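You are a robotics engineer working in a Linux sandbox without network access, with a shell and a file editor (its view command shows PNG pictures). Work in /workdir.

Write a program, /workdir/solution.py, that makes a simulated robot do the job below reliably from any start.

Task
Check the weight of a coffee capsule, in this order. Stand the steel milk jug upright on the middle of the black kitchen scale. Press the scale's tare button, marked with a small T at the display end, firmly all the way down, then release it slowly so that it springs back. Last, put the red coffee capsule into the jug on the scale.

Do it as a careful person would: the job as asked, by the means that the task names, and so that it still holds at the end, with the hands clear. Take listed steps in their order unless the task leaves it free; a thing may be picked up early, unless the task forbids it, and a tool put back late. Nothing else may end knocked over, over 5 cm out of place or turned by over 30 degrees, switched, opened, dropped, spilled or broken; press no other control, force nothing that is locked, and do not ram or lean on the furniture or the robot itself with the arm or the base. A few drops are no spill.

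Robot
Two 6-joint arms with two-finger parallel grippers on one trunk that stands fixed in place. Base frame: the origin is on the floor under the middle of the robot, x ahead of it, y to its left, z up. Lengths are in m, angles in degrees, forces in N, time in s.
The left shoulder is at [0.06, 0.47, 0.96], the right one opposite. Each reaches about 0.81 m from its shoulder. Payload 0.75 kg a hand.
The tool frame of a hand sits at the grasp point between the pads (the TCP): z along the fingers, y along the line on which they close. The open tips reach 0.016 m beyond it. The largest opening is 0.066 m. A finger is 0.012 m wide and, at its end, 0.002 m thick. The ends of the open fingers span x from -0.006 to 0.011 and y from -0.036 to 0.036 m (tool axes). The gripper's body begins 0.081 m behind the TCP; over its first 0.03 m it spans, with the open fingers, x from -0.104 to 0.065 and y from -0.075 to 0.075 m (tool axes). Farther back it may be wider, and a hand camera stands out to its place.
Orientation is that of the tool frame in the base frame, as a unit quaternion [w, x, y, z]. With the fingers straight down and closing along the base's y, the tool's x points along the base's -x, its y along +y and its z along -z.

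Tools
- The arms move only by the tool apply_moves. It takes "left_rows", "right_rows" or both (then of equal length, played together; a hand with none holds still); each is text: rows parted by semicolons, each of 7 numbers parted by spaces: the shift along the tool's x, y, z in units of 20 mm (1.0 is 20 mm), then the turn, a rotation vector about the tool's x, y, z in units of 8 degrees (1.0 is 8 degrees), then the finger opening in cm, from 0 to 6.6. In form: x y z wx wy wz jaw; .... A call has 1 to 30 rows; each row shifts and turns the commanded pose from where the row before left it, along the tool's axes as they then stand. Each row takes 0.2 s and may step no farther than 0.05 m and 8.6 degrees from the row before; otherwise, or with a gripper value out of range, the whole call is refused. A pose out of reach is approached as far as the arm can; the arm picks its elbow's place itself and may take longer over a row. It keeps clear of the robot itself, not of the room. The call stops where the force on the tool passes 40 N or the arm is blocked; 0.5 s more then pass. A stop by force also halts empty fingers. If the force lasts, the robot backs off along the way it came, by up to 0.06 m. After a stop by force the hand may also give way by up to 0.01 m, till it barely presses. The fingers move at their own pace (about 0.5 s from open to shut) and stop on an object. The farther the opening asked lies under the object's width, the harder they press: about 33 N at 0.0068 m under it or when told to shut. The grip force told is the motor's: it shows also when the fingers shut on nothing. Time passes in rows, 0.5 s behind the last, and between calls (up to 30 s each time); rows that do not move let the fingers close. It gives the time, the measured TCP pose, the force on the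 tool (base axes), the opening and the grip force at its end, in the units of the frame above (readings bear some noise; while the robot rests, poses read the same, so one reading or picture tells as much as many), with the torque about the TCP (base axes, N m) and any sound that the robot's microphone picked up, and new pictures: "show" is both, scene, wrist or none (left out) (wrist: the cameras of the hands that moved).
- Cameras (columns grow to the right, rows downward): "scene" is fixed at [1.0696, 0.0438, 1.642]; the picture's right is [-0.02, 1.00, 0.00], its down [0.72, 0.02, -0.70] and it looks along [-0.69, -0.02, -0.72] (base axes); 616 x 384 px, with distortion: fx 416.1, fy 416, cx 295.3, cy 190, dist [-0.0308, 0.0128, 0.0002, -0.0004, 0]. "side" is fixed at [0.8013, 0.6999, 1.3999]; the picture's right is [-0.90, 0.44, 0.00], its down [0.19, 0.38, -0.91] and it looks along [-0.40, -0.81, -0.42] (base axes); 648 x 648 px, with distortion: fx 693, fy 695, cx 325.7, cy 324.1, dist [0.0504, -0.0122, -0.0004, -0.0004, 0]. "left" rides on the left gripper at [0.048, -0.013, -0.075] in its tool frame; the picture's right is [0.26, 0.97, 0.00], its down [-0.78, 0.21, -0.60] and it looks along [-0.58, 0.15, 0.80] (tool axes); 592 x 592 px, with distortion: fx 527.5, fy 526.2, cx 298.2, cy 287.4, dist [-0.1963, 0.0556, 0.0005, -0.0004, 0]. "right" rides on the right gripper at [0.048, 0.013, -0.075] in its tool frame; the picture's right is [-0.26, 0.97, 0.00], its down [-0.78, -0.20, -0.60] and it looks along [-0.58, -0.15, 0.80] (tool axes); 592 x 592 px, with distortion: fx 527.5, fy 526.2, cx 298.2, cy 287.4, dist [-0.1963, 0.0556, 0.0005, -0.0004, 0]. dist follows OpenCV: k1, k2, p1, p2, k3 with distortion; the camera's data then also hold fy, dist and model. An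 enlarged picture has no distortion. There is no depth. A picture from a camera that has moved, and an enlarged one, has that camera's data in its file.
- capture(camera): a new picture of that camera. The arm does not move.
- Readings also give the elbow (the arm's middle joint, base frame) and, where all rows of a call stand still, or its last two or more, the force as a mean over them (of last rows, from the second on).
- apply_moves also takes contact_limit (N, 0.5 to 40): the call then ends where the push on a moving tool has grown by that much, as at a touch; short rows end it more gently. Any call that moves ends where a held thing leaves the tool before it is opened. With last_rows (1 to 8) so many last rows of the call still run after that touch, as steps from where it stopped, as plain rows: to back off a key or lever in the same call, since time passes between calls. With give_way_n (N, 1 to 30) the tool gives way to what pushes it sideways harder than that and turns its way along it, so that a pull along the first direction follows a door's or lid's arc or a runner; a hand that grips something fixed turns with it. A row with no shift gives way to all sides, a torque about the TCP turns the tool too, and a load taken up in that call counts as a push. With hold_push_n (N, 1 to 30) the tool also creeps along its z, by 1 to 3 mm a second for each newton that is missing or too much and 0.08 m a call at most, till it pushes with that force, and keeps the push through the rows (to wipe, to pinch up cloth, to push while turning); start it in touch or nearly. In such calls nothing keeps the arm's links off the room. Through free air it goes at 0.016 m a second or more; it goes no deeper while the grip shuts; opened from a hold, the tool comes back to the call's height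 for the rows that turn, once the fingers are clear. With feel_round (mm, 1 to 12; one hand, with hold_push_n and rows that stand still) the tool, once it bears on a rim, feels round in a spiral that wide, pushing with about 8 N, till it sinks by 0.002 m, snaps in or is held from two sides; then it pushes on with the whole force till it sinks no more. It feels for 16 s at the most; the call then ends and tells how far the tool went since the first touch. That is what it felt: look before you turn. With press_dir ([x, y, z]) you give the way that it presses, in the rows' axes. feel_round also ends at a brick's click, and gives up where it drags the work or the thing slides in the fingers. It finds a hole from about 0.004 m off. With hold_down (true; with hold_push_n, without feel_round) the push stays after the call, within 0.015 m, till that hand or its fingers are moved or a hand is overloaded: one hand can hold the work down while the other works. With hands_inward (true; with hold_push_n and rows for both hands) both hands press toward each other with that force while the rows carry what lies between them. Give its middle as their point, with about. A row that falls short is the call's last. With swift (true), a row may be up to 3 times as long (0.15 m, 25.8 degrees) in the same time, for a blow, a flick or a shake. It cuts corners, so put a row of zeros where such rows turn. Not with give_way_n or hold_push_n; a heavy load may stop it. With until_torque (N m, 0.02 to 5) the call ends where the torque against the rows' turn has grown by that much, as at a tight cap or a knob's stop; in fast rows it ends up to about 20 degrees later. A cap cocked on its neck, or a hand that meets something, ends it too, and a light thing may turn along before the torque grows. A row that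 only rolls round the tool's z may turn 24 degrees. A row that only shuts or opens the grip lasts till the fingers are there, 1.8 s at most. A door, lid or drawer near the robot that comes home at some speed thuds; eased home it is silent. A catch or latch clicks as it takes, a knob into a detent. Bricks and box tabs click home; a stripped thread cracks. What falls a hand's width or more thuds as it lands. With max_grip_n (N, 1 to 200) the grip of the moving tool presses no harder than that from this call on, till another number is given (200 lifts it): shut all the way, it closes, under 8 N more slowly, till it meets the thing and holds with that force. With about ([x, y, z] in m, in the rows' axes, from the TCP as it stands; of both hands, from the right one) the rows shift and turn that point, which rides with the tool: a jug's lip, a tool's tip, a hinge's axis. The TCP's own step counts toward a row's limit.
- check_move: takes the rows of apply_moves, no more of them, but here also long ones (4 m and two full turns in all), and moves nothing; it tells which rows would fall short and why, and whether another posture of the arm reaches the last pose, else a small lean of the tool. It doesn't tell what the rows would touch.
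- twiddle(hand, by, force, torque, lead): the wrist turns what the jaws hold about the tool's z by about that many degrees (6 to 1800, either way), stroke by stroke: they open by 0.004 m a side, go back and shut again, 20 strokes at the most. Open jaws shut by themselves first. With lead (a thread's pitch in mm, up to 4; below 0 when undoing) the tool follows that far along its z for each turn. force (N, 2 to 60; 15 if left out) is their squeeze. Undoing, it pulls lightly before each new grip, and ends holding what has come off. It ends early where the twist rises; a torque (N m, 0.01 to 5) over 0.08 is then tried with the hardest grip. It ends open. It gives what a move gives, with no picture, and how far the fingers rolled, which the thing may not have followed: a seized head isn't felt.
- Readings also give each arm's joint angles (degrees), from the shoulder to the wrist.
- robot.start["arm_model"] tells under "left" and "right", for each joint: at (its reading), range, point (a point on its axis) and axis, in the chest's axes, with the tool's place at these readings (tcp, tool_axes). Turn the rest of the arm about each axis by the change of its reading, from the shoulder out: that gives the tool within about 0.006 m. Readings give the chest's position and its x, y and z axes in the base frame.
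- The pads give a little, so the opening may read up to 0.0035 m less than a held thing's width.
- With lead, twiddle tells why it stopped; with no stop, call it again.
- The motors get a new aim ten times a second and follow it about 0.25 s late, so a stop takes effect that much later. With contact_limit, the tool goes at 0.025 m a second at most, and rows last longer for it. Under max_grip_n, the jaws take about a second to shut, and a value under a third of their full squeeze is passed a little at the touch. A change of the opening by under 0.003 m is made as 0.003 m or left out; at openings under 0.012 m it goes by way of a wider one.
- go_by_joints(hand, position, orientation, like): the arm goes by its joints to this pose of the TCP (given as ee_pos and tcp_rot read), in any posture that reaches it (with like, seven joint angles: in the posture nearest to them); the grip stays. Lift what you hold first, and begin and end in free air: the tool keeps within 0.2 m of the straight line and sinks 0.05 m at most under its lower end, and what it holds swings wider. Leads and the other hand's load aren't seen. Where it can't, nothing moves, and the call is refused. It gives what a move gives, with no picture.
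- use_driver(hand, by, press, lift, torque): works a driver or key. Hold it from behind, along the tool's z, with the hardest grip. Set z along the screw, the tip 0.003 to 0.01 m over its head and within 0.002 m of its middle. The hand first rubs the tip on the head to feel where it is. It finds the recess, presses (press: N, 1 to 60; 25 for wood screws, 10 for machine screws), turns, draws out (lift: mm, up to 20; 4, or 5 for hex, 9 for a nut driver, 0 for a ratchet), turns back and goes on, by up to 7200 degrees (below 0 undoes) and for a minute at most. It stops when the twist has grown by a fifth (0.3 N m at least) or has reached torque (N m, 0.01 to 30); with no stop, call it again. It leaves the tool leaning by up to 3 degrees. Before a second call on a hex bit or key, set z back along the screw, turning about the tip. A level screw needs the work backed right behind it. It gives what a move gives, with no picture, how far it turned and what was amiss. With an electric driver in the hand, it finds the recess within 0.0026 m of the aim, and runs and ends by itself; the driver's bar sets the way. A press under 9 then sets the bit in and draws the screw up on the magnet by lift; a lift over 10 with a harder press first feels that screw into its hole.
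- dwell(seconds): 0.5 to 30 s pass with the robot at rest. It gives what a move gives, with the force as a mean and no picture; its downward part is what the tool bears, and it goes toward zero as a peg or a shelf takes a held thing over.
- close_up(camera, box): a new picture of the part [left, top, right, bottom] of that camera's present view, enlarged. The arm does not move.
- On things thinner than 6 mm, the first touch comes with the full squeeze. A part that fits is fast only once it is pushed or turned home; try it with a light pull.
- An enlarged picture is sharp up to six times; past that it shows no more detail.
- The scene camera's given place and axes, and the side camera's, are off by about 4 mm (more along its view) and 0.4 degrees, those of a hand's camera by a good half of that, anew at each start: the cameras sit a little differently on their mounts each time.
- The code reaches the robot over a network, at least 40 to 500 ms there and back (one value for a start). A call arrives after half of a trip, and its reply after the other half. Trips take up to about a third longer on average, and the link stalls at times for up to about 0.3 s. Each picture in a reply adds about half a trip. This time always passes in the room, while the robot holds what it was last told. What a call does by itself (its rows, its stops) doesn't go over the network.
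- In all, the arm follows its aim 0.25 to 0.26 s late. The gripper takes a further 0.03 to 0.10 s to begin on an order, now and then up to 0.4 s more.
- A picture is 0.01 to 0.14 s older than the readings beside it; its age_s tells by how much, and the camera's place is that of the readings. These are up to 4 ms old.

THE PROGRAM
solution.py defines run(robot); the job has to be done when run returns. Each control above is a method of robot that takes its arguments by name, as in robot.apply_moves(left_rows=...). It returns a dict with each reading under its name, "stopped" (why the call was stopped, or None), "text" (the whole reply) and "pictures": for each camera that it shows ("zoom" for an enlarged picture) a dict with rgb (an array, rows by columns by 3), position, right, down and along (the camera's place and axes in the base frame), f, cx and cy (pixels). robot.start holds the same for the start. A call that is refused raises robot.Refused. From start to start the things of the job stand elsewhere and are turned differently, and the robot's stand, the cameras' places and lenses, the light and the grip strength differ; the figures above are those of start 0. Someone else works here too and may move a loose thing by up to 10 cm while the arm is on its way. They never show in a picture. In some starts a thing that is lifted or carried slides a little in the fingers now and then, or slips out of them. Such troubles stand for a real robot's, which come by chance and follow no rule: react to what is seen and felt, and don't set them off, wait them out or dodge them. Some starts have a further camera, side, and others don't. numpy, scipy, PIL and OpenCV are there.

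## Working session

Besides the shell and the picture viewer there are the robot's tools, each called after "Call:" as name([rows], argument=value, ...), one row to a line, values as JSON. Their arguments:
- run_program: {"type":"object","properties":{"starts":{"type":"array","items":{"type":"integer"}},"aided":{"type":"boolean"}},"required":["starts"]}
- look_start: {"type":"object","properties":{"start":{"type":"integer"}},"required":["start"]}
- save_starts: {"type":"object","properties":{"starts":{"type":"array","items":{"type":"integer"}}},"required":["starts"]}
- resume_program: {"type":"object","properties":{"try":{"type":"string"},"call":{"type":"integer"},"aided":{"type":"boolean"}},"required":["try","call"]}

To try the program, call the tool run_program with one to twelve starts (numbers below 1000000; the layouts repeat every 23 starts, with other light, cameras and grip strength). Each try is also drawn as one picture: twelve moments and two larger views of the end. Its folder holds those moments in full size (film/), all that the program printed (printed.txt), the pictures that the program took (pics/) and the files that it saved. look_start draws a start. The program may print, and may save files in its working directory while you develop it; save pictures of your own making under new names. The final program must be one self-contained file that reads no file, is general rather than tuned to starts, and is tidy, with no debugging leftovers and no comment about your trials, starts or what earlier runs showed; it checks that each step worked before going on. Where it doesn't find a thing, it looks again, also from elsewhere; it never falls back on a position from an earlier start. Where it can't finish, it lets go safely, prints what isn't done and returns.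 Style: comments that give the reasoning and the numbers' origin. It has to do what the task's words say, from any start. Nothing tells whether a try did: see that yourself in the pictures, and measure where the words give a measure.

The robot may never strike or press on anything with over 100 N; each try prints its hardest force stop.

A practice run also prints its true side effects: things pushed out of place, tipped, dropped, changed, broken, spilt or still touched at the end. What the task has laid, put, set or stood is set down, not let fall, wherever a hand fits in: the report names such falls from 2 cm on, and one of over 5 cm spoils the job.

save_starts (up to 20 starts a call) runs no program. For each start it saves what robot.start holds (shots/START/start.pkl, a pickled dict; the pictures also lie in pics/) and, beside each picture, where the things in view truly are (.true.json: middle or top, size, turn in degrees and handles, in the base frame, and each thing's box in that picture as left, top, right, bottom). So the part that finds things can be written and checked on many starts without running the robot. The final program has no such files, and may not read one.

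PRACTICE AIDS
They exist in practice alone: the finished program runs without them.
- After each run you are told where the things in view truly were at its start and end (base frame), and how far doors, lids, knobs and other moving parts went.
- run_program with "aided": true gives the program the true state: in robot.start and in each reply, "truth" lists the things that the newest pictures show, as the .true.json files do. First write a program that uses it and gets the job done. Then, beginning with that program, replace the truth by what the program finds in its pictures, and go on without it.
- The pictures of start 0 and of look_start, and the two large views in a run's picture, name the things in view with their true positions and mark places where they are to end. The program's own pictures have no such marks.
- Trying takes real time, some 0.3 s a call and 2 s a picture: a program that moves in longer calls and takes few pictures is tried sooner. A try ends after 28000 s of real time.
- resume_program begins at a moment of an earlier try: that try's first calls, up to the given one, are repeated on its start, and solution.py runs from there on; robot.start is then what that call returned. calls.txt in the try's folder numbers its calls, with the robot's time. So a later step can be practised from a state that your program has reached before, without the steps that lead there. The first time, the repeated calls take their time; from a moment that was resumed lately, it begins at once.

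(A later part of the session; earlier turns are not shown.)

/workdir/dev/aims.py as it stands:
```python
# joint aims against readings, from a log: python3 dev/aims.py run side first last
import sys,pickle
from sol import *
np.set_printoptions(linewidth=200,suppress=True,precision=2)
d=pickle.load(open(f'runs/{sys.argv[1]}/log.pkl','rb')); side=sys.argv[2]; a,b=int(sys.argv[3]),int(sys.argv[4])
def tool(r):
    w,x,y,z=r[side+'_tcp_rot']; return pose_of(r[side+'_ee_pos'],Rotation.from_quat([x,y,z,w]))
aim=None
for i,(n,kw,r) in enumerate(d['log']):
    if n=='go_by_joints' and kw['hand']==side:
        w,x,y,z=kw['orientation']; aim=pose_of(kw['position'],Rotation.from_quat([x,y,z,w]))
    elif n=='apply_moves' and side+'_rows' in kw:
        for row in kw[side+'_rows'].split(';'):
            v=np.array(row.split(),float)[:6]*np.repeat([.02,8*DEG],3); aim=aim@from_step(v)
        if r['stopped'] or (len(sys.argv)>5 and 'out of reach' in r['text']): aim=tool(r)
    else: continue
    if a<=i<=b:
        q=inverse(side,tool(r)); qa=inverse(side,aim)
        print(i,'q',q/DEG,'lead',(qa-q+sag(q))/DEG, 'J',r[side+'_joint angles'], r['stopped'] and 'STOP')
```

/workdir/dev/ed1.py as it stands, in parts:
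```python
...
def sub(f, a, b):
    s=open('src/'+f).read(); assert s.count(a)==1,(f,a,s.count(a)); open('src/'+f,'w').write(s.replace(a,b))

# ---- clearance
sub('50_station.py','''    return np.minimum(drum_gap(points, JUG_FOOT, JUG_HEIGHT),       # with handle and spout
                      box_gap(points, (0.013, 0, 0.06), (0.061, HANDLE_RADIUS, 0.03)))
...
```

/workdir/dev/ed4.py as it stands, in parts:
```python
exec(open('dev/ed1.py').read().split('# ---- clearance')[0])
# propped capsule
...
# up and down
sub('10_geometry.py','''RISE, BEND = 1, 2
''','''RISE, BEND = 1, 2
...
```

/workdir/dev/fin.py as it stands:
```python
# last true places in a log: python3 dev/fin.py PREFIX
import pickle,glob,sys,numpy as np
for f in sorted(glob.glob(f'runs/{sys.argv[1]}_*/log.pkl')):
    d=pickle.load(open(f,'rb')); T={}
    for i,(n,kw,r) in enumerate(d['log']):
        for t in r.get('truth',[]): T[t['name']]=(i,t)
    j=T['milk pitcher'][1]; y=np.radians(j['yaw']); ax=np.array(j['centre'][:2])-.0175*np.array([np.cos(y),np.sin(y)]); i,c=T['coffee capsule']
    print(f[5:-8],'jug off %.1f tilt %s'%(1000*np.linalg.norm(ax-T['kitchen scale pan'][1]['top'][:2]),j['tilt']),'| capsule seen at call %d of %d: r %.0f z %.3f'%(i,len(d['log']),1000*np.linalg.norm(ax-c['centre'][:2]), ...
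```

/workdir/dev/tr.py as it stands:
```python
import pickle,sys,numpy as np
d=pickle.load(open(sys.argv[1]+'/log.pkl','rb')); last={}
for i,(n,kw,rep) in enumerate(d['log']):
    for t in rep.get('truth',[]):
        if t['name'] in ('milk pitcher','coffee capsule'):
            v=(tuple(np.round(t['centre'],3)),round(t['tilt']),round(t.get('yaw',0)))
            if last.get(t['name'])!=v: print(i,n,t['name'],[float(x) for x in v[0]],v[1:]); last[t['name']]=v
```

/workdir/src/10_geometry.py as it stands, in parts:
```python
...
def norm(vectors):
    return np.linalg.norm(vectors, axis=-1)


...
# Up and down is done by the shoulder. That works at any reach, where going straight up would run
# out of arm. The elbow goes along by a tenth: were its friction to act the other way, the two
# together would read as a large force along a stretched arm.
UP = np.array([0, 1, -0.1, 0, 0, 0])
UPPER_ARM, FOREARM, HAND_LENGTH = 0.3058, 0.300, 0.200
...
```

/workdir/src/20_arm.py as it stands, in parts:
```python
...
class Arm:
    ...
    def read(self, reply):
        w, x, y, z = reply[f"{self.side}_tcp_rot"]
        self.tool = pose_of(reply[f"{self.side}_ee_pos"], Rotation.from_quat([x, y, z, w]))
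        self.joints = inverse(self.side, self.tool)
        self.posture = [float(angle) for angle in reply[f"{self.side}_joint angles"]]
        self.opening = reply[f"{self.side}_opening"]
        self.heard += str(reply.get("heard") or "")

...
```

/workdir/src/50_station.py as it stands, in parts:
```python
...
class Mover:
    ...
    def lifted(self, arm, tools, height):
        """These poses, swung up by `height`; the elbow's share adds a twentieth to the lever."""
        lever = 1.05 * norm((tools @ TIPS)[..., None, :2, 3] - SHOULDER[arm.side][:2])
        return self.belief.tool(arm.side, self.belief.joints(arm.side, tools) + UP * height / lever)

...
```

```bash
cd /workdir && sed -i "s/'J',r\[side+'_joint angles'\]/'F',r[side+'_ft_force'],'rows',len(kw.get(side+'_rows','').split(';'))/" dev/aims.py; PYTHONPATH=$PYTHONPATH:dev python3 dev/aims.py 038_start218 left 52 70 | cut -c1-170; PYTHONPATH=$PYTHONPATH:dev python3 dev/aims.py 038_start255 left 50 62 | cut -c1-170; python3 - <<'EOF'
import pickle
d=pickle.load(open('runs/038_start218/log.pkl','rb'))
for i in (59,61,64): print(i,d['log'][i][1]['left_rows'].replace(';','\n')); print(d['log'][i][2]['text'][:330])
EOF
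```

```text
53 q [-52.3   35.74  43.81   6.25  36.76 -15.82] lead [ 0.47 -0.03  0.18 -0.19 -0.91  0.48] F [14.2, -20.5, 2.0] rows 3 None
55 q [-52.2   35.84  44.3    5.68  35.98 -15.42] lead [ 0.36 -0.13 -0.31  0.38 -0.13  0.08] F [14.1, -20.1, 3.3] rows 1 None
56 q [-51.93  24.1   27.33   5.29  41.03 -14.83] lead [ 0.48 -1.74 -0.64  0.07 -0.5   0.43] F [-23.0, 28.5, -3.6] rows 6 None
57 q [-51.92  23.66  26.41   5.6   40.36 -14.82] lead [ 0.51 -1.51 -0.11  0.19 -0.42  0.46] F [2.1, -3.2, 4.4] rows 1 None
58 q [-51.84  23.71  26.67   5.39  40.01 -14.23] lead [ 0.44 -1.57 -0.36  0.4  -0.07 -0.12] F [-20.6, 24.9, 0.9] rows 1 None
59 q [-51.79  25.13  26.67   5.39  39.83 -14.32] lead [ 0.   -1.92  0.5   0.    0.    0.  ] F [10.8, -13.3, 4.2] rows 8 STOP
60 q [-51.78  25.09  26.62   5.36  40.42 -14.19] lead [-0.01  0.12  0.35  0.03 -0.58 -0.13] F [3.5, -4.9, -0.9] rows 1 None
61 q [-51.82  25.37  27.19   5.74  39.35 -14.47] lead [ 0.   -1.92  0.5   0.    0.    0.  ] F [3.2, -5.1, 1.2] rows 5 STOP
62 q [-51.77  25.49  27.23   5.43  39.65 -14.18] lead [-0.05 -0.04  0.26  0.3  -0.3  -0.29] F [-0.6, 1.7, -1.3] rows 1 None
63 q [-51.78  27.45  26.05   5.15  39.92 -14.24] lead [-0.02  1.5   0.02  0.21 -0.22 -0.06] F [15.0, -19.4, -2.1] rows 5 None
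64 q [-51.75  29.83  26.18   5.07  39.48 -14.05] lead [ 0.   -1.88  0.5   0.    0.    0.  ] F [3.5, -4.6, 5.6] rows 4 STOP
65 q [-51.77  29.66  26.12   5.25  39.54 -14.32] lead [ 0.02  0.29  0.35 -0.18 -0.06  0.27] F [15.3, -19.6, 3.9] rows 1 None
66 q [-51.78  34.21  25.36   5.3   39.79 -13.98] lead [ 0.02  1.56 -0.08 -0.07 -0.13  0.16] F [-1.7, 4.4, -10.1] rows 4 None
67 q [-38.6   51.43  42.46  -3.66  64.95  -1.49] lead [ 0.36  0.86 -0.1  -0.2   0.85  0.25] F [21.4, -17.8, 8.4] rows 7 None
68 q [-38.59  48.36  42.13  -3.84  66.44  -1.42] lead [-0.12 -1.28 -0.18 -0.13 -0.14 -0.25] F [-17.2, 13.1, -7.4] rows 5 None
70 q [-38.61  45.1   42.17  -3.78  65.71  -1.43] lead [-0.17 -1.03  0.5   0.1  -0.18 -0.27] F [-13.4, 10.3, -3.7] rows 3 None
51 q [-36.99  41.79  40.43 -17.9   43.66  21.87] lead [ 0.17 -1.71 -0.99 -0.72 -0.28  0.54] F [-21.7, 14.2, -6.3] rows 3 None
53 q [-36.99  41.62  40.12 -17.99  43.5   21.85] lead [ 0.18 -1.54 -0.68 -0.63 -0.12  0.56] F [-23.0, 14.5, -6.9] rows 1 None
54 q [-37.83  28.66  22.73 -16.1   47.95  19.38] lead [-0.13 -1.52 -0.64 -0.24  0.23  0.05] F [-27.6, 21.9, -7.4] rows 5 None
55 q [-37.88  28.43  21.87 -15.6   48.52  19.27] lead [-0.08 -1.29  0.22 -0.74 -0.34  0.16] F [-28.5, 21.6, -1.2] rows 1 None
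56 q [-37.94  32.2   21.02 -15.81  48.12  19.2 ] lead [ 0.   -1.84  0.5   0.    0.    0.  ] F [11.1, -8.4, 4.7] rows 8 STOP
57 q [-37.93  32.    20.64 -15.76  48.83  19.22] lead [-0.01  0.36  0.69 -0.05 -0.71 -0.02] F [7.1, -4.9, 1.8] rows 1 None
58 q [-37.9   32.2   21.12 -15.6   48.59  19.29] lead [ 0.2   1.27  0.98 -0.12 -0.52  0.34] F [24.1, -19.6, 5.4] rows 1 None
59 q [-38.68  35.35  31.33 -10.65  42.63  11.86] lead [ 0.03  1.84  0.83  0.08 -0.44 -0.11] F [29.4, -21.4, 3.9] rows 4 None
60 q [-38.    35.5   34.15 -11.41  41.71  12.84] lead [ 0.19  1.44  0.09 -0.17 -0.31  0.13] F [30.0, -22.6, 4.1] rows 2 None
61 q [-38.08  34.77  33.52 -11.31  41.66  12.61] lead [-0.01 -2.09 -0.69  0.22  0.52 -0.07] F [-25.1, 18.5, -3.1] rows 11 None
59 -0.42213 -0.05543 -0.36212 0.02352 -0.11201 -0.00842 0.00000
-0.42235 -0.05574 -0.36188 0.02353 -0.11201 -0.00837 0.00000
-0.42257 -0.05604 -0.36164 0.02353 -0.11202 -0.00832 0.00000
-0.42144 -0.05142 -0.34947 0.01928 -0.11003 -0.00706 0.00000
-0.42172 -0.05148 -0.34935 0.01928 -0.11003 -0.00706 0.00000
-0.42200 -0.05153 -0.34922 0.01928 -0.11003 -0.00706 0.00000
-0.42228 -0.05159 -0.34909 0.01928 -0.11003 -0.00706 0.00000
-0.42256 -0.05165 -0.34896 0.01928 -0.11003 -0.00706 0.00000
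clock: 119.8
left_ee_pos: [0.519, -0.0937, 0.9502]
left_tcp_rot: [0.368, 0.312, 0.856, -0.189]
left_ft_force: [10.8, -13.3, 4.2]
left_wrist_torque: [0.23, 0.34, 0.02]
left_opening: 0.0258
left_gripper_force: 8.3
left_joint angles: [51.8, 53.8, 0.0, 37.7, -5.4, 40.0, 14.3]
left_elbow: [0.2309, 0.252, 1.0892]
right_ee_pos: [0.3045
61 -0.43957 -0.05393 -0.33898 0.01916 -0.12647 -0.00111 0.00000
-0.44079 -0.05364 -0.33825 0.01907 -0.12648 -0.00116 0.00000
-0.44200 -0.05335 -0.33752 0.01897 -0.12649 -0.00121 0.00000
-0.44321 -0.05305 -0.33679 0.01888 -0.12651 -0.00126 0.00000
-0.44441 -0.05276 -0.33605 0.01879 -0.12652 -0.00131 0.00000
clock: 122.4
left_ee_pos: [0.5192, -0.0934, 0.9505]
left_tcp_rot: [0.37, 0.312, 0.854, -0.188]
left_ft_force: [3.2, -5.1, 1.2]
left_wrist_torque: [-0.11, -0.14, -0.01]
left_opening: 0.0258
left_gripper_force: 7.8
left_joint angles: [51.8, 53.4, 0.0, 38.4, -5.6, 39.3, 14.3]
left_elbow: [0.231, 0.2529, 1.0912]
right_ee_pos: [0.304
64 -0.88261 -0.10869 -0.73492 0.04103 -0.23284 -0.01461 0.00000
-0.88415 -0.10903 -0.73418 0.04101 -0.23285 -0.01458 0.00000
-0.88568 -0.10938 -0.73343 0.04099 -0.23285 -0.01455 0.00000
-0.88721 -0.10973 -0.73268 0.04097 -0.23286 -0.01451 0.00000
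clock: 127.0
left_ee_pos: [0.5188, -0.0938, 1.0147]
left_tcp_rot: [0.404, 0.304, 0.836, -0.213]
left_ft_force: [3.5, -4.6, 5.6]
left_wrist_torque: [0.39, 0.18, 0.04]
left_opening: 0.0258
left_gripper_force: 7.8
left_joint angles: [51.8, 49.0, 0.0, 37.3, -5.3, 39.6, 14.3]
left_elbow: [0.224, 0.2611, 1.1122]
right_ee_pos: [0.3045,
```

```bash
cd /workdir && python3 - <<'EOF'
exec(open('dev/ed1.py').read().split('# ---- clearance')[0])
sub('10_geometry.py','''# out of arm. The elbow goes along by a tenth: were its friction to act the other way, the two
# together would read as a large force along a stretched arm.
UP = np.array([0, 1, -0.1, 0, 0, 0])''','''# out of arm. The elbow goes along by a quarter, so that its friction acts the same way as the
# shoulder's; else the two together would read as a large force along a stretched arm.
UP = np.array([0, 1, -0.25, 0, 0, 0])''')
sub('50_station.py','''        """These poses, swung up by `height`; the elbow's share adds a twentieth to the lever."""
        lever = 1.05 * norm(''','''        """These poses, swung up by `height`. The elbow's share adds a seventh to the lever."""
        lever = 8 / 7 * norm(''')
EOF
dev/build.sh dev/dbg.py
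```

```text
(no output)
```

Call:
run_program(starts=[218,255,264,278,287,261,262,263,265,266,267,268], aided=true)

```text
start 218: the program ran to its end; ended at 184 s after 96 calls; force stops 2, the hardest at 40 N; side effects: none; picture: runs/039_start218/film.png
truly, at the start (base frame, m): milk pitcher middle [0.299, -0.134, 0.945], turned 124.0 degrees; kitchen scale pan top [0.523, 0.08, 0.918], turned -90.0 degrees; kitchen scale tare button middle [0.419, 0.025, 0.919], slid to -0.0 (shut 0.0, open 0.002); coffee capsule middle [0.519, -0.098, 0.913], turned 15.0 degrees; saucer middle [0.515, -0.22, 0.91], turned -90.0 degrees; kitchen scale middle [0.505, 0.08, 0.909], turned -90.0 degrees
truly, at the end (base frame, m): milk pitcher middle [0.518, 0.092, 0.963], turned 119.0 degrees; kitchen scale pan top [0.523, 0.08, 0.918], turned -90.0 degrees; kitchen scale tare button middle [0.419, 0.025, 0.919], slid to -0.0 (shut 0.0, open 0.002); coffee capsule middle [0.537, 0.071, 0.936], turned 61.0 degrees; saucer middle [0.515, -0.22, 0.91], turned -90.0 degrees; teaspoon middle [0.62, -0.38, 0.907], turned -6.0 degrees
truly, parts that move: kitchen scale tare button slides from 0 (shut) to 2 (open) mm: -0 at the start, -0 to 2 on the way, -0 at the end
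Trouble: the capsule has been moved.
Done.

start 255: the program ran to its end; ended at 365 s after 185 calls; force stops 0; side effects: none; picture: runs/039_start255/film.png
truly, at the start (base frame, m): milk pitcher middle [0.452, -0.164, 0.945], turned -52.0 degrees; kitchen scale pan top [0.616, 0.03, 0.918], turned -90.0 degrees; kitchen scale tare button middle [0.512, -0.025, 0.919], slid to -0.0 (shut 0.0, open 0.002); coffee capsule middle [0.666, -0.11, 0.913], turned -135.0 degrees; saucer middle [0.608, -0.27, 0.91], turned -90.0 degrees
truly, at the end (base frame, m): milk pitcher middle [0.625, 0.014, 0.963], turned -57.0 degrees; kitchen scale pan top [0.616, 0.03, 0.918], turned -90.0 degrees; kitchen scale tare button middle [0.512, -0.025, 0.919], slid to -0.0 (shut 0.0, open 0.002)
truly, parts that move: kitchen scale tare button slides from 0 (shut) to 2 (open) mm: -0 at the start, -0 to 2 on the way, -0 at the end
Trouble: the left arm stopped in row 9 (left hand): the held thing left the tool; the commanded pose is now the measured one.
Trouble: the left arm stopped in row 4 (left hand): the held thing left the tool; the commanded pose is now the measured one.
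Done.

start 264: the program ran to its end; ended at 171 s after 103 calls; force stops 2, the hardest at 40 N; side effects: none; picture: runs/039_start264/film.png
truly, at the start (base frame, m): milk pitcher middle [0.299, -0.134, 0.945], turned 124.0 degrees; kitchen scale pan top [0.523, 0.08, 0.918], turned -90.0 degrees; kitchen scale tare button middle [0.419, 0.025, 0.919], slid to -0.0 (shut 0.0, open 0.002); coffee capsule middle [0.519, -0.098, 0.913], turned 15.0 degrees; saucer middle [0.515, -0.22, 0.91], turned -90.0 degrees; kitchen scale middle [0.505, 0.08, 0.909], turned -90.0 degrees
truly, at the end (base frame, m): milk pitcher middle [0.522, 0.091, 0.963], turned 126.0 degrees; kitchen scale tare button middle [0.419, 0.025, 0.919], slid to -0.0 (shut 0.0, open 0.002); coffee capsule middle [0.53, 0.078, 0.936], turned 95.0 degrees; saucer middle [0.515, -0.22, 0.91], turned -90.0 degrees; teaspoon middle [0.62, -0.38, 0.907], turned -6.0 degrees
truly, parts that move: kitchen scale tare button slides from 0 (shut) to 2 (open) mm: -0 at the start, -0 to 2 on the way, -0 at the end
Done.

start 278: the program ran to its end; ended at 277 s after 181 calls; force stops 0; side effects: none; picture: runs/039_start278/film.png
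truly, at the start (base frame, m): milk pitcher middle [0.452, -0.164, 0.945], turned -52.0 degrees; kitchen scale pan top [0.616, 0.03, 0.918], turned -90.0 degrees; kitchen scale tare button middle [0.512, -0.025, 0.919], slid to -0.0 (shut 0.0, open 0.002); coffee capsule middle [0.666, -0.11, 0.913], turned -135.0 degrees; saucer middle [0.608, -0.27, 0.91], turned -90.0 degrees
truly, at the end (base frame, m): milk pitcher middle [0.638, 0.012, 0.963], turned -42.0 degrees; kitchen scale pan top [0.616, 0.03, 0.918], turned -90.0 degrees; kitchen scale tare button middle [0.512, -0.025, 0.919], slid to -0.0 (shut 0.0, open 0.002)
truly, parts that move: kitchen scale tare button slides from 0 (shut) to 2 (open) mm: -0 at the start, -0 to 2 on the way, -0 at the end
Trouble: the jug has been moved.
Trouble: the left arm stopped in row 8 (left hand): the held thing left the tool; the commanded pose is now the measured one.
Trouble: the left arm stopped in row 4 (left hand): the held thing left the tool; the commanded pose is now the measured one.
Trouble: the capsule has been moved.
Done.

start 287: the program ran to its end; ended at 176 s after 96 calls; force stops 0; side effects: none; picture: runs/039_start287/film.png
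truly, at the start (base frame, m): milk pitcher middle [0.299, -0.134, 0.945], turned 124.0 degrees; kitchen scale pan top [0.523, 0.08, 0.918], turned -90.0 degrees; kitchen scale tare button middle [0.419, 0.025, 0.919], slid to -0.0 (shut 0.0, open 0.002); coffee capsule middle [0.519, -0.098, 0.913], turned 15.0 degrees; saucer middle [0.515, -0.22, 0.91], turned -90.0 degrees; kitchen scale middle [0.505, 0.08, 0.909], turned -90.0 degrees
truly, at the end (base frame, m): milk pitcher middle [0.514, 0.089, 0.963], turned 125.0 degrees; kitchen scale tare button middle [0.419, 0.025, 0.919], slid to -0.0 (shut 0.0, open 0.002); saucer middle [0.515, -0.22, 0.91], turned -90.0 degrees; teaspoon middle [0.62, -0.38, 0.907], turned -6.0 degrees
truly, parts that move: kitchen scale tare button slides from 0 (shut) to 2 (open) mm: -0 at the start, -0 to 2 on the way, -0 at the end
Done.

start 261: the program ran to its end; ended at 140 s after 80 calls; force stops 0; side effects: none; picture: runs/039_start261/film.png
truly, at the start (base frame, m): milk pitcher middle [0.427, -0.088, 0.945], turned 69.0 degrees; kitchen scale pan top [0.685, 0.18, 0.918], turned -90.0 degrees; kitchen scale tare button middle [0.581, 0.125, 0.919], slid to -0.0 (shut 0.0, open 0.002); coffee capsule middle [0.656, 0.035, 0.913], turned -68.0 degrees
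truly, at the end (base frame, m): milk pitcher middle [0.683, 0.192, 0.963], turned 88.0 degrees; kitchen scale pan top [0.685, 0.18, 0.918], turned -90.0 degrees; kitchen scale tare button middle [0.581, 0.125, 0.919], slid to -0.0 (shut 0.0, open 0.002); coffee capsule middle [0.677, 0.179, 0.936], turned -129.0 degrees
truly, parts that move: kitchen scale tare button slides from 0 (shut) to 2 (open) mm: -0 at the start, -0 to 2 on the way, -0 at the end
Done.

start 262: the program ran to its end; ended at 1271 s after 358 calls; force stops 0; side effects: milk pitcher tipped; picture: runs/039_start262/film.png
truly, at the start (base frame, m): milk pitcher middle [0.311, -0.12, 0.945], turned 6.0 degrees; kitchen scale pan top [0.487, 0.08, 0.918], turned -90.0 degrees; kitchen scale tare button middle [0.383, 0.025, 0.919], slid to -0.0 (shut 0.0, open 0.002); coffee capsule middle [0.312, -0.021, 0.913], turned 47.0 degrees; saucer middle [0.479, -0.22, 0.91], turned -90.0 degrees; kitchen scale middle [0.469, 0.08, 0.909], turned -90.0 degrees
truly, at the end (base frame, m): milk pitcher middle [0.308, -0.187, 0.93], turned -45.0 degrees; kitchen scale pan top [0.487, 0.08, 0.918], turned -90.0 degrees; kitchen scale tare button middle [0.383, 0.025, 0.919], slid to -0.0 (shut 0.0, open 0.002); coffee capsule middle [0.312, -0.021, 0.913], turned 47.0 degrees; saucer middle [0.479, -0.22, 0.91], turned -90.0 degrees; teaspoon middle [0.62, -0.38, 0.907], turned -6.0 degrees
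truly, parts that move: kitchen scale tare button slides from 0 (shut) to 2 (open) mm: -0 at the start, -0 to -0 on the way, -0 at the end
Trouble: the jug has been moved.
Trouble: the right arm stopped in row 12 (right hand): the held thing left the tool; the commanded pose is now the measured one.
Trouble: the jug is nowhere to be seen.
Trouble: the jug is nowhere to be seen.
Trouble: the jug is nowhere to be seen.
Trouble: the hand's camera does not find the jug where it was thought to be.
Trouble: the hand's camera does not find the jug where it was thought to be.
Trouble: the hand's camera does not find the jug where it was thought to be.
Trouble: the hand's camera does not find the jug where it was thought to be.
Trouble: the hand's camera does not find the jug where it was thought to be.
Trouble: the hand's camera does not find the jug where it was thought to be.
Not done: the jug is not on the middle of the scale; the scale is not tared; the capsule is not in the jug.

start 263: the program ran to its end; ended at 222 s after 131 calls; force stops 0; side effects: none; picture: runs/039_start263/film.png
truly, at the start (base frame, m): milk pitcher middle [0.361, 0.011, 0.945], turned 167.0 degrees; kitchen scale pan top [0.562, 0.18, 0.918], turned -90.0 degrees; kitchen scale tare button middle [0.458, 0.125, 0.919], slid to -0.0 (shut 0.0, open 0.002); coffee capsule middle [0.58, 0.056, 0.913], turned -58.0 degrees; kitchen scale middle [0.544, 0.18, 0.909], turned -90.0 degrees
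truly, at the end (base frame, m): milk pitcher middle [0.553, 0.196, 0.963], turned 127.0 degrees; kitchen scale pan top [0.562, 0.18, 0.918], turned -90.0 degrees; kitchen scale tare button middle [0.458, 0.125, 0.919], slid to -0.0 (shut 0.0, open 0.002); coffee capsule middle [0.566, 0.169, 0.935], turned -115.0 degrees
truly, parts that move: kitchen scale tare button slides from 0 (shut) to 2 (open) mm: -0 at the start, -0 to 2 on the way, -0 at the end
Done.

start 265: the program ran to its end; ended at 246 s after 142 calls; force stops 0; side effects: none; picture: runs/039_start265/film.png
truly, at the start (base frame, m): milk pitcher middle [0.459, -0.115, 0.945], turned 146.0 degrees; kitchen scale pan top [0.692, 0.18, 0.918], turned -90.0 degrees; kitchen scale tare button middle [0.588, 0.125, 0.919], slid to -0.0 (shut 0.0, open 0.002); coffee capsule middle [0.506, 0.001, 0.913], turned 61.0 degrees
truly, at the end (base frame, m): milk pitcher middle [0.701, 0.18, 0.963], turned 78.0 degrees; kitchen scale pan top [0.692, 0.18, 0.918], turned -90.0 degrees; kitchen scale tare button middle [0.588, 0.125, 0.919], slid to -0.0 (shut 0.0, open 0.002)
truly, parts that move: kitchen scale tare button slides from 0 (shut) to 2 (open) mm: -0 at the start, -0 to 2 on the way, -0 at the end
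Trouble: the left arm stopped in row 6 (left hand): the held thing left the tool; the commanded pose is now the measured one.
Done.

start 266: the program ran to its end; ended at 239 s after 121 calls; force stops 0; side effects: none; picture: runs/039_start266/film.png
truly, at the start (base frame, m): milk pitcher middle [0.363, 0.065, 0.945], turned 26.0 degrees; kitchen scale pan top [0.628, 0.245, 0.918], turned -90.0 degrees; kitchen scale tare button middle [0.524, 0.19, 0.919], slid to -0.0 (shut 0.0, open 0.002); coffee capsule middle [0.508, 0.034, 0.913], turned 56.0 degrees; kitchen scale middle [0.61, 0.245, 0.909], turned -90.0 degrees
truly, at the end (base frame, m): milk pitcher middle [0.638, 0.258, 0.963], turned 64.0 degrees; kitchen scale tare button middle [0.524, 0.19, 0.919], slid to -0.0 (shut 0.0, open 0.002)
truly, parts that move: kitchen scale tare button slides from 0 (shut) to 2 (open) mm: -0 at the start, -0 to 2 on the way, -0 at the end
Done.

start 267: the program ran to its end; ended at 188 s after 102 calls; force stops 0; side effects: none; picture: runs/039_start267/film.png
truly, at the start (base frame, m): milk pitcher middle [0.428, -0.113, 0.945], turned -17.0 degrees; kitchen scale pan top [0.628, 0.084, 0.918], turned -90.0 degrees; kitchen scale tare button middle [0.524, 0.029, 0.919], slid to -0.0 (shut 0.0, open 0.002); coffee capsule middle [0.627, -0.051, 0.913], turned -116.0 degrees; saucer middle [0.62, -0.216, 0.91], turned -90.0 degrees; kitchen scale middle [0.61, 0.084, 0.909], turned -90.0 degrees
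truly, at the end (base frame, m): milk pitcher middle [0.647, 0.091, 0.963], turned 5.0 degrees; kitchen scale pan top [0.628, 0.084, 0.918], turned -90.0 degrees; kitchen scale tare button middle [0.524, 0.029, 0.919], slid to -0.0 (shut 0.0, open 0.002); coffee capsule middle [0.636, 0.088, 0.936], turned -132.0 degrees; teaspoon middle [0.62, -0.48, 0.907], turned -6.0 degrees
truly, parts that move: kitchen scale tare button slides from 0 (shut) to 2 (open) mm: -0 at the start, -0 to 2 on the way, -0 at the end
Done.

start 268: the program ran to its end; ended at 271 s after 147 calls; force stops 0; side effects: none; picture: runs/039_start268/film.png
truly, at the start (base frame, m): milk pitcher middle [0.521, -0.041, 0.945], turned 91.0 degrees; kitchen scale pan top [0.694, 0.18, 0.918], turned -90.0 degrees; kitchen scale tare button middle [0.59, 0.125, 0.919], slid to -0.0 (shut 0.0, open 0.002); coffee capsule middle [0.617, 0.025, 0.913], turned 54.0 degrees
truly, at the end (base frame, m): milk pitcher middle [0.688, 0.189, 0.963], turned 113.0 degrees; kitchen scale pan top [0.694, 0.18, 0.918], turned -90.0 degrees; kitchen scale tare button middle [0.59, 0.125, 0.919], slid to -0.0 (shut 0.0, open 0.002); coffee capsule middle [0.677, 0.033, 0.913], turned 79.0 degrees
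truly, parts that move: kitchen scale tare button slides from 0 (shut) to 2 (open) mm: -0 at the start, -0 to 2 on the way, -0 at the end
Trouble: the jug has been moved.
Trouble: the left arm stopped in row 8 (left hand): the held thing left the tool; the commanded pose is now the measured one.
Trouble: neither hand has a safe way to move the capsule.
Trouble: neither hand has a safe way to move the capsule.
Trouble: neither hand has a safe way to move the capsule.
Trouble: neither hand has a safe way to move the capsule.
Trouble: neither hand has a safe way to move the capsule.
Trouble: neither hand has a safe way to move the capsule.
Not done: the capsule is not in the jug.
```

```bash
cd /workdir && python3 dev/fin.py 039; for s in 218 264; do grep -B2 -A2 "STOP.*force" runs/039_start$s/debug.txt | cut -c1-130; done; python3 dev/tr.py runs/039_start262 | head -20;  python3 dev/tr.py runs/039_start268 | head -30; sed -n 1,45p runs/039_start262/debug.txt | cut -c1-170
```

```text
039_start218 jug off 4.8 tilt 0 | capsule seen at call 96 of 97: r 12 z 0.936
039_start255 jug off 1.4 tilt 0 | capsule seen at call 185 of 186: r 15 z 0.935
039_start261 jug off 6.1 tilt 0 | capsule seen at call 80 of 81: r 7 z 0.936
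039_start262 jug off 318.5 tilt 91 | capsule seen at call 358 of 359: r 154 z 0.913
039_start263 jug off 2.5 tilt 0 | capsule seen at call 131 of 132: r 13 z 0.935
039_start264 jug off 9.8 tilt 0 | capsule seen at call 103 of 104: r 3 z 0.936
039_start265 jug off 17.9 tilt 0 | capsule seen at call 140 of 143: r 13 z 0.936
039_start266 jug off 3.6 tilt 0 | capsule seen at call 118 of 122: r 5 z 0.935
039_start267 jug off 5.7 tilt 0 | capsule seen at call 102 of 103: r 7 z 0.936
039_start268 jug off 7.2 tilt 0 | capsule seen at call 147 of 148: r 141 z 0.913
039_start278 jug off 11.0 tilt 0 | capsule seen at call 181 of 182: r 16 z 0.936
039_start287 jug off 5.4 tilt 0 | capsule seen at call 96 of 97: r 12 z 0.935
  #72 t146 left to [519. -96. 919.] miss [-1.4 -0.  -1. ] bend 28 open 45.9 F [-21.4, 29.0, -2.9]
GRASP #73 capsule opening 26.2
  STOP 74 stopped in row 6 (left hand): the force on the tool passed its limit at 40 N (the readings are from after the stop); the
  #75 t151 left to [521. -99. 973.] miss [ -0.2   1.8 -38.3] bend 26 open 26.2 F [13.8, -18.4, 1.6]
  #76 t153 left to [521. -99. 973.] miss [ 2.1 -0.4 -2. ] bend 26 open 26.2 F [11.9, -14.5, -2.8]
PLAN_DROP #76 lean30 bend49 roll-2
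  #77 t155 left to [ 521.  -96. 1075.] miss [-0.3 -0.7 -0.2] bend 24 open 26.2 F [19.4, -26.7, 6.5]
  STOP 78 stopped in row 3 (left hand): the force on the tool passed its limit at 40 N (the readings are from after the stop); the
  #79 t158 left to [ 526.   77. 1067.] miss [  -5.6 -170.1    7.9] bend 24 open 26.2 F [10.4, -12.9, 4.5]
  #80 t160 left to [ 526.   77. 1067.] miss [ 2.5 -2.5 -0.9] bend 46 open 26.2 F [21.1, -17.5, 6.5]
  #20 t31 left to [ 337. -134. 1037.] miss [ 1.1 -0.9 -6.1] bend 36 open 4.4 F [5.3, -10.7, -4.6]
PLAN_CARRY #20 n17 aside -26..0 capsule gap 33 bend 27
  STOP 21 stopped in row 7 (left hand): the force on the tool passed its limit at 40 N (the readings are from after the stop); the
  #22 t34 left to [ 559.   93. 1038.] miss [-201.6 -220.3   -7.6] bend 30 open 4.4 F [7.1, -14.0, 3.1]
  STOP 23 stopped in row 3 (left hand): the force on the tool passed its limit at 40 N (the readings are from after the stop); the
  #24 t36 left to [ 559.   93. 1038.] miss [-199.7 -218.6   -1.8] bend 31 open 4.2 F [7.9, -17.0, 6.0]
  #25 t40 left to [ 559.   93. 1038.] miss [-1.1  1.2 -3.2] bend 49 open 3.6 F [25.4, -16.0, 2.9]
0 start milk pitcher [0.311, -0.12, 0.945] (0, 6)
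0 start coffee capsule [0.312, -0.021, 0.913] (0, 47)
15 apply_moves milk pitcher [0.313, -0.145, 0.945] (0, 6)
16 capture milk pitcher [0.315, -0.18, 0.945] (0, 6)
17 close_up milk pitcher [0.315, -0.191, 0.945] (0, 5)
28 apply_moves milk pitcher [0.316, -0.193, 0.946] (1, 5)
29 apply_moves milk pitcher [0.321, -0.188, 1.015] (11, 4)
30 apply_moves milk pitcher [0.308, -0.187, 0.93] (91, -45)
0 start milk pitcher [0.521, -0.041, 0.945] (0, 91)
0 start coffee capsule [0.617, 0.025, 0.913] (0, 54)
18 apply_moves milk pitcher [0.52, -0.041, 0.946] (0, 90)
19 apply_moves milk pitcher [0.522, -0.039, 1.001] (5, 91)
20 apply_moves milk pitcher [0.424, 0.042, 1.005] (6, 105)
21 apply_moves milk pitcher [0.427, 0.036, 0.955] (2, 105)
22 apply_moves milk pitcher [0.43, 0.038, 0.947] (2, 105)
23 apply_moves milk pitcher [0.43, 0.039, 0.945] (0, 105)
33 apply_moves milk pitcher [0.491, -0.036, 0.945] (0, 108)
49 apply_moves milk pitcher [0.491, -0.037, 0.946] (0, 106)
50 apply_moves milk pitcher [0.497, -0.049, 0.987] (12, 99)
51 apply_moves milk pitcher [0.689, 0.185, 0.99] (12, 124)
52 apply_moves milk pitcher [0.69, 0.189, 0.969] (11, 124)
53 apply_moves milk pitcher [0.689, 0.189, 0.966] (10, 123)
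55 apply_moves milk pitcher [0.692, 0.186, 0.964] (0, 115)
56 apply_moves milk pitcher [0.688, 0.189, 0.963] (0, 114)
70 apply_moves milk pitcher [0.688, 0.189, 0.963] (0, 113)
90 apply_moves coffee capsule [0.617, 0.025, 0.914] (0, 54)
91 apply_moves coffee capsule [0.677, 0.033, 0.913] (0, 79)
 #4 SEE scene scale moved 0.98/0.9 0.41/1.0 0.36/0.9 ..4 max 0.98/0.9 scale z0 tilt0 chg [471.9  68.1   0. ] err [  2.9 -11.9   0. ]  table 899.8
 #6 SEE scene jug moved 0.95/1.0 0.23/1.0 0.06/1.0 ..4 max 0.95/1.0 jug_o z0 tilt0 chg [ 296.2 -135.2    4.9] err [  2.6 -13.4  -1.1] (0.945, 0) table 898.8
 #8 SEE scene capsule moved 1.00/1.0 0.17/1.0 capsu z0 tilt0 chg [315.2 -32.1  -3.9] err [  3.2 -11.1  -3.9] (0.913, 0) table 898.9
PLAN #10 jug c1.3 left lean35 bend41 roll-43 gap 49 -> [491.3  70.4 916.9] yaw 0
  #11 t15 left to [ 351.  154. 1113.] miss [1.6 0.7 1.8] bend 48 open 66.0 F [-11.6, 13.5, -12.5]
SEE_FINGERS #12 left True [ 1.5 -0.4  0.5]
 #12 SEE left scale there 0.74/0.9 0.74/0.9 0.30/0.9 ..9 max 0.74/0.9  chg [-3.4  1.   0.1] err [ 0.9 -8.6  0.2]  table 898.5
  #13 t20 left to [ 252.  -60. 1063.] miss [-2.2 -0.4  3.4] bend 45 open 66.0 F [-4.4, 12.5, -4.0]
 #14 SEE left jug there 0.76/1.0  chg [ 1.3  6.6 -0.1] err [ 0.8 -5.4 -1.2] (0.945, 0) table 897.8
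PLAN #14 jug c0.7 left lean30 bend37 roll-43 gap 48 -> [489.1  76.1 915.8] yaw 0
  #15 t22 left to [ 296.  -88. 1017.] miss [-0.7 -1.1  1.2] bend 38 open 66.0 F [-5.3, 17.4, -3.4]
 #16 SEE left jug None 0.06/0.6 0.28/0.5 0.06/1.0 ..148 max 0.38/0.4  chg [0. 0. 0.] err [-3.2 54.6 -1.2] (0.945, 0) table 897.8
 #17 SEE scene jug moved 0.09/0.6 0.88/1.0 0.28/1.0 ..6 max 0.88/1.0 jug_o z0 tilt0 chg [  4.7 -71.8  -0.5] err [ 1.6 -6.5 -0.7] (0.945, 0) table 898.0
TROUBLE the jug has been moved
  #18 t32 left to [ 294.  -86. 1067.] miss [-0.5 -1.3  2.3] bend 37 open 66.0 F [-0.5, 3.9, -9.2]
  #19 t38 left to [ 301.  468. 1151.] miss [-2.3 -0.6  0.9] bend 78 open 66.0 F [11.2, -0.9, 9.8]
PLAN #21 jug c3.7 right lean0 bend96 roll40 gap 46 -> [380. -80. 898.] yaw -45
  #22 t42 right to [ 260. -227. 1086.] miss [-0.5  0.9 -1. ] bend 79 open 66.0 F [1.6, 1.1, 5.9]
SEE_FINGERS #23 right True [ 0.5 -1.8  0.9]
 #23 SEE right jug there 0.13/1.0 0.82/1.0 0.18/1.0 ..29 max 0.86/1.0  chg [-0.2  0.4 -0.1] err [ 1.3 -6.1 -0.8] (0.945, 0) table 899.6
PLAN #23 jug c3.2 right lean0 bend97 roll-139 gap 46 -> [380.  -80.  899.6] yaw -45
  #24 t52 right to [ 297. -228. 1020.] miss [ 0.5 -0.1 -1.7] bend 89 open 66.0 F [0.4, 1.8, 6.0]
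 #25 SEE right jug there 0.65/0.7  chg [1.8 0.2 0.3] err [ 3.1 -5.9 -0.6] (0.945, 0) table 899.1
  #27 t55 right to [ 299. -227.  971.] miss [ 0.4 -0.6 -0.1] bend 96 open 36.0 F [0.6, 1.8, 5.7]
GRASP #28 jug opening 2.4
  #29 t58 right to [ 302. -224. 1030.] miss [ 0.1 -0.4  3.1] bend 94 open 2.4 F [2.1, -0.4, -11.0]
PLAN_CARRY #29 n10 aside 0..1 capsule gap 32 bend 60
  STOP 30 stopped in row 12 (right hand): the held thing left the tool; the commanded pose is now the measured one
  #31 t63 right to [ 350.  -98. 1028.] miss [-0.8  0.5  2.4] bend 60 open 0.0 F [6.3, 6.7, -0.2]
TROUBLE the right arm stopped in row 12 (right hand): the held thing left the tool; the commanded pose is now the measured one
  #32 t64 right to [ 348.  -99. 1060.] miss [0.6 0.4 3.2] bend 59 open 0.0 F [0.5, 1.1, -8.5]
  #33 t70 right to [ 300. -461. 1153.] miss [-2.6  0.5  1.3] bend 77 open 0.0 F [10.7, 0.9, 7.5]
 #35 SEE scene jug None 0.21/1.0 0.10/1.0 0.12/1.0 ..100 max 0.32/1.0  chg [0. 0. 0.] err [  5.1 -23.8  49.4] (0.93, 91) table 899.1
 #36 SEE scene jug None 0.22/1.0 0.17/1.0 0.14/1.0 ..146 max 0.36/1.0  chg [0. 0. 0.] err [  5.1 -23.8  49.4] (0.93, 91) table 899.1
 #37 SEE scene jug None 0.18/1.0 0.19/1.0 0.24/1.0 ..146 max 0.35/1.0  chg [0. 0. 0.] err [  5.1 -23.8  49.4] (0.93, 91) table 899.1
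 #38 SEE scene jug None 0.15/1.0 0.28/1.0 0.22/1.0 ..146 max 0.43/1.0  chg [0. 0. 0.] err [  5.1 -23.8  49.4] (0.93, 91) table 899.1
 #39 SEE scene jug None 0.23/1.0 0.17/1.0 0.17/1.0 ..123 max 0.30/1.0  chg [0. 0. 0.] err [  5.1 -23.8  49.4] (0.93, 91) table 899.1
 #41 SEE side jug None 0.22/1.0 0.13/1.0 0.10/1.0 ..123 max 0.32/1.0  chg [0. 0. 0.] err [  5.1 -23.8  49.4] (0.93, 91) table 899.1
 #42 SEE side jug None 0.16/1.0 0.35/1.0 0.18/1.0 ..146 max 0.36/1.0  chg [0. 0. 0.] err [  5.1 -23.8  49.4] (0.93, 91) table 899.1
 #43 SEE side jug None 0.26/1.0 0.16/1.0 0.13/1.0 ..146 max 0.39/1.0  chg [0. 0. 0.] err [  5.1 -23.8  49.4] (0.93, 91) table 899.1
 #44 SEE side jug None 0.11/1.0 0.12/1.0 0.10/1.0 ..100 max 0.33/1.0  chg [0. 0. 0.] err [  5.1 -23.8  49.4] (0.93, 91) table 899.1
 #45 SEE side jug None 0.24/1.0 0.12/1.0 0.13/1.0 ..123 max 0.40/1.0  chg [0. 0. 0.] err [  5.1 -23.8  49.4] (0.93, 91) table 899.1
  #46 t123 right to [ 247. -173. 1152.] miss [-0.  -0.8 -0.4] bend 55 open 0.0 F [-6.5, -11.0, -12.0]
 #48 SEE right jug None 0.24/1.0 0.19/1.0 0.23/1.0 ..146 max 0.36/1.0  chg [0. 0. 0.] err [  5.1 -23.8  49.4] (0.93, 91) table 899.1
  #49 t134 right to [ 300. -461. 1153.] miss [0.  0.4 0.3] bend 77 open 66.0 F [9.4, 1.0, 9.3]
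```

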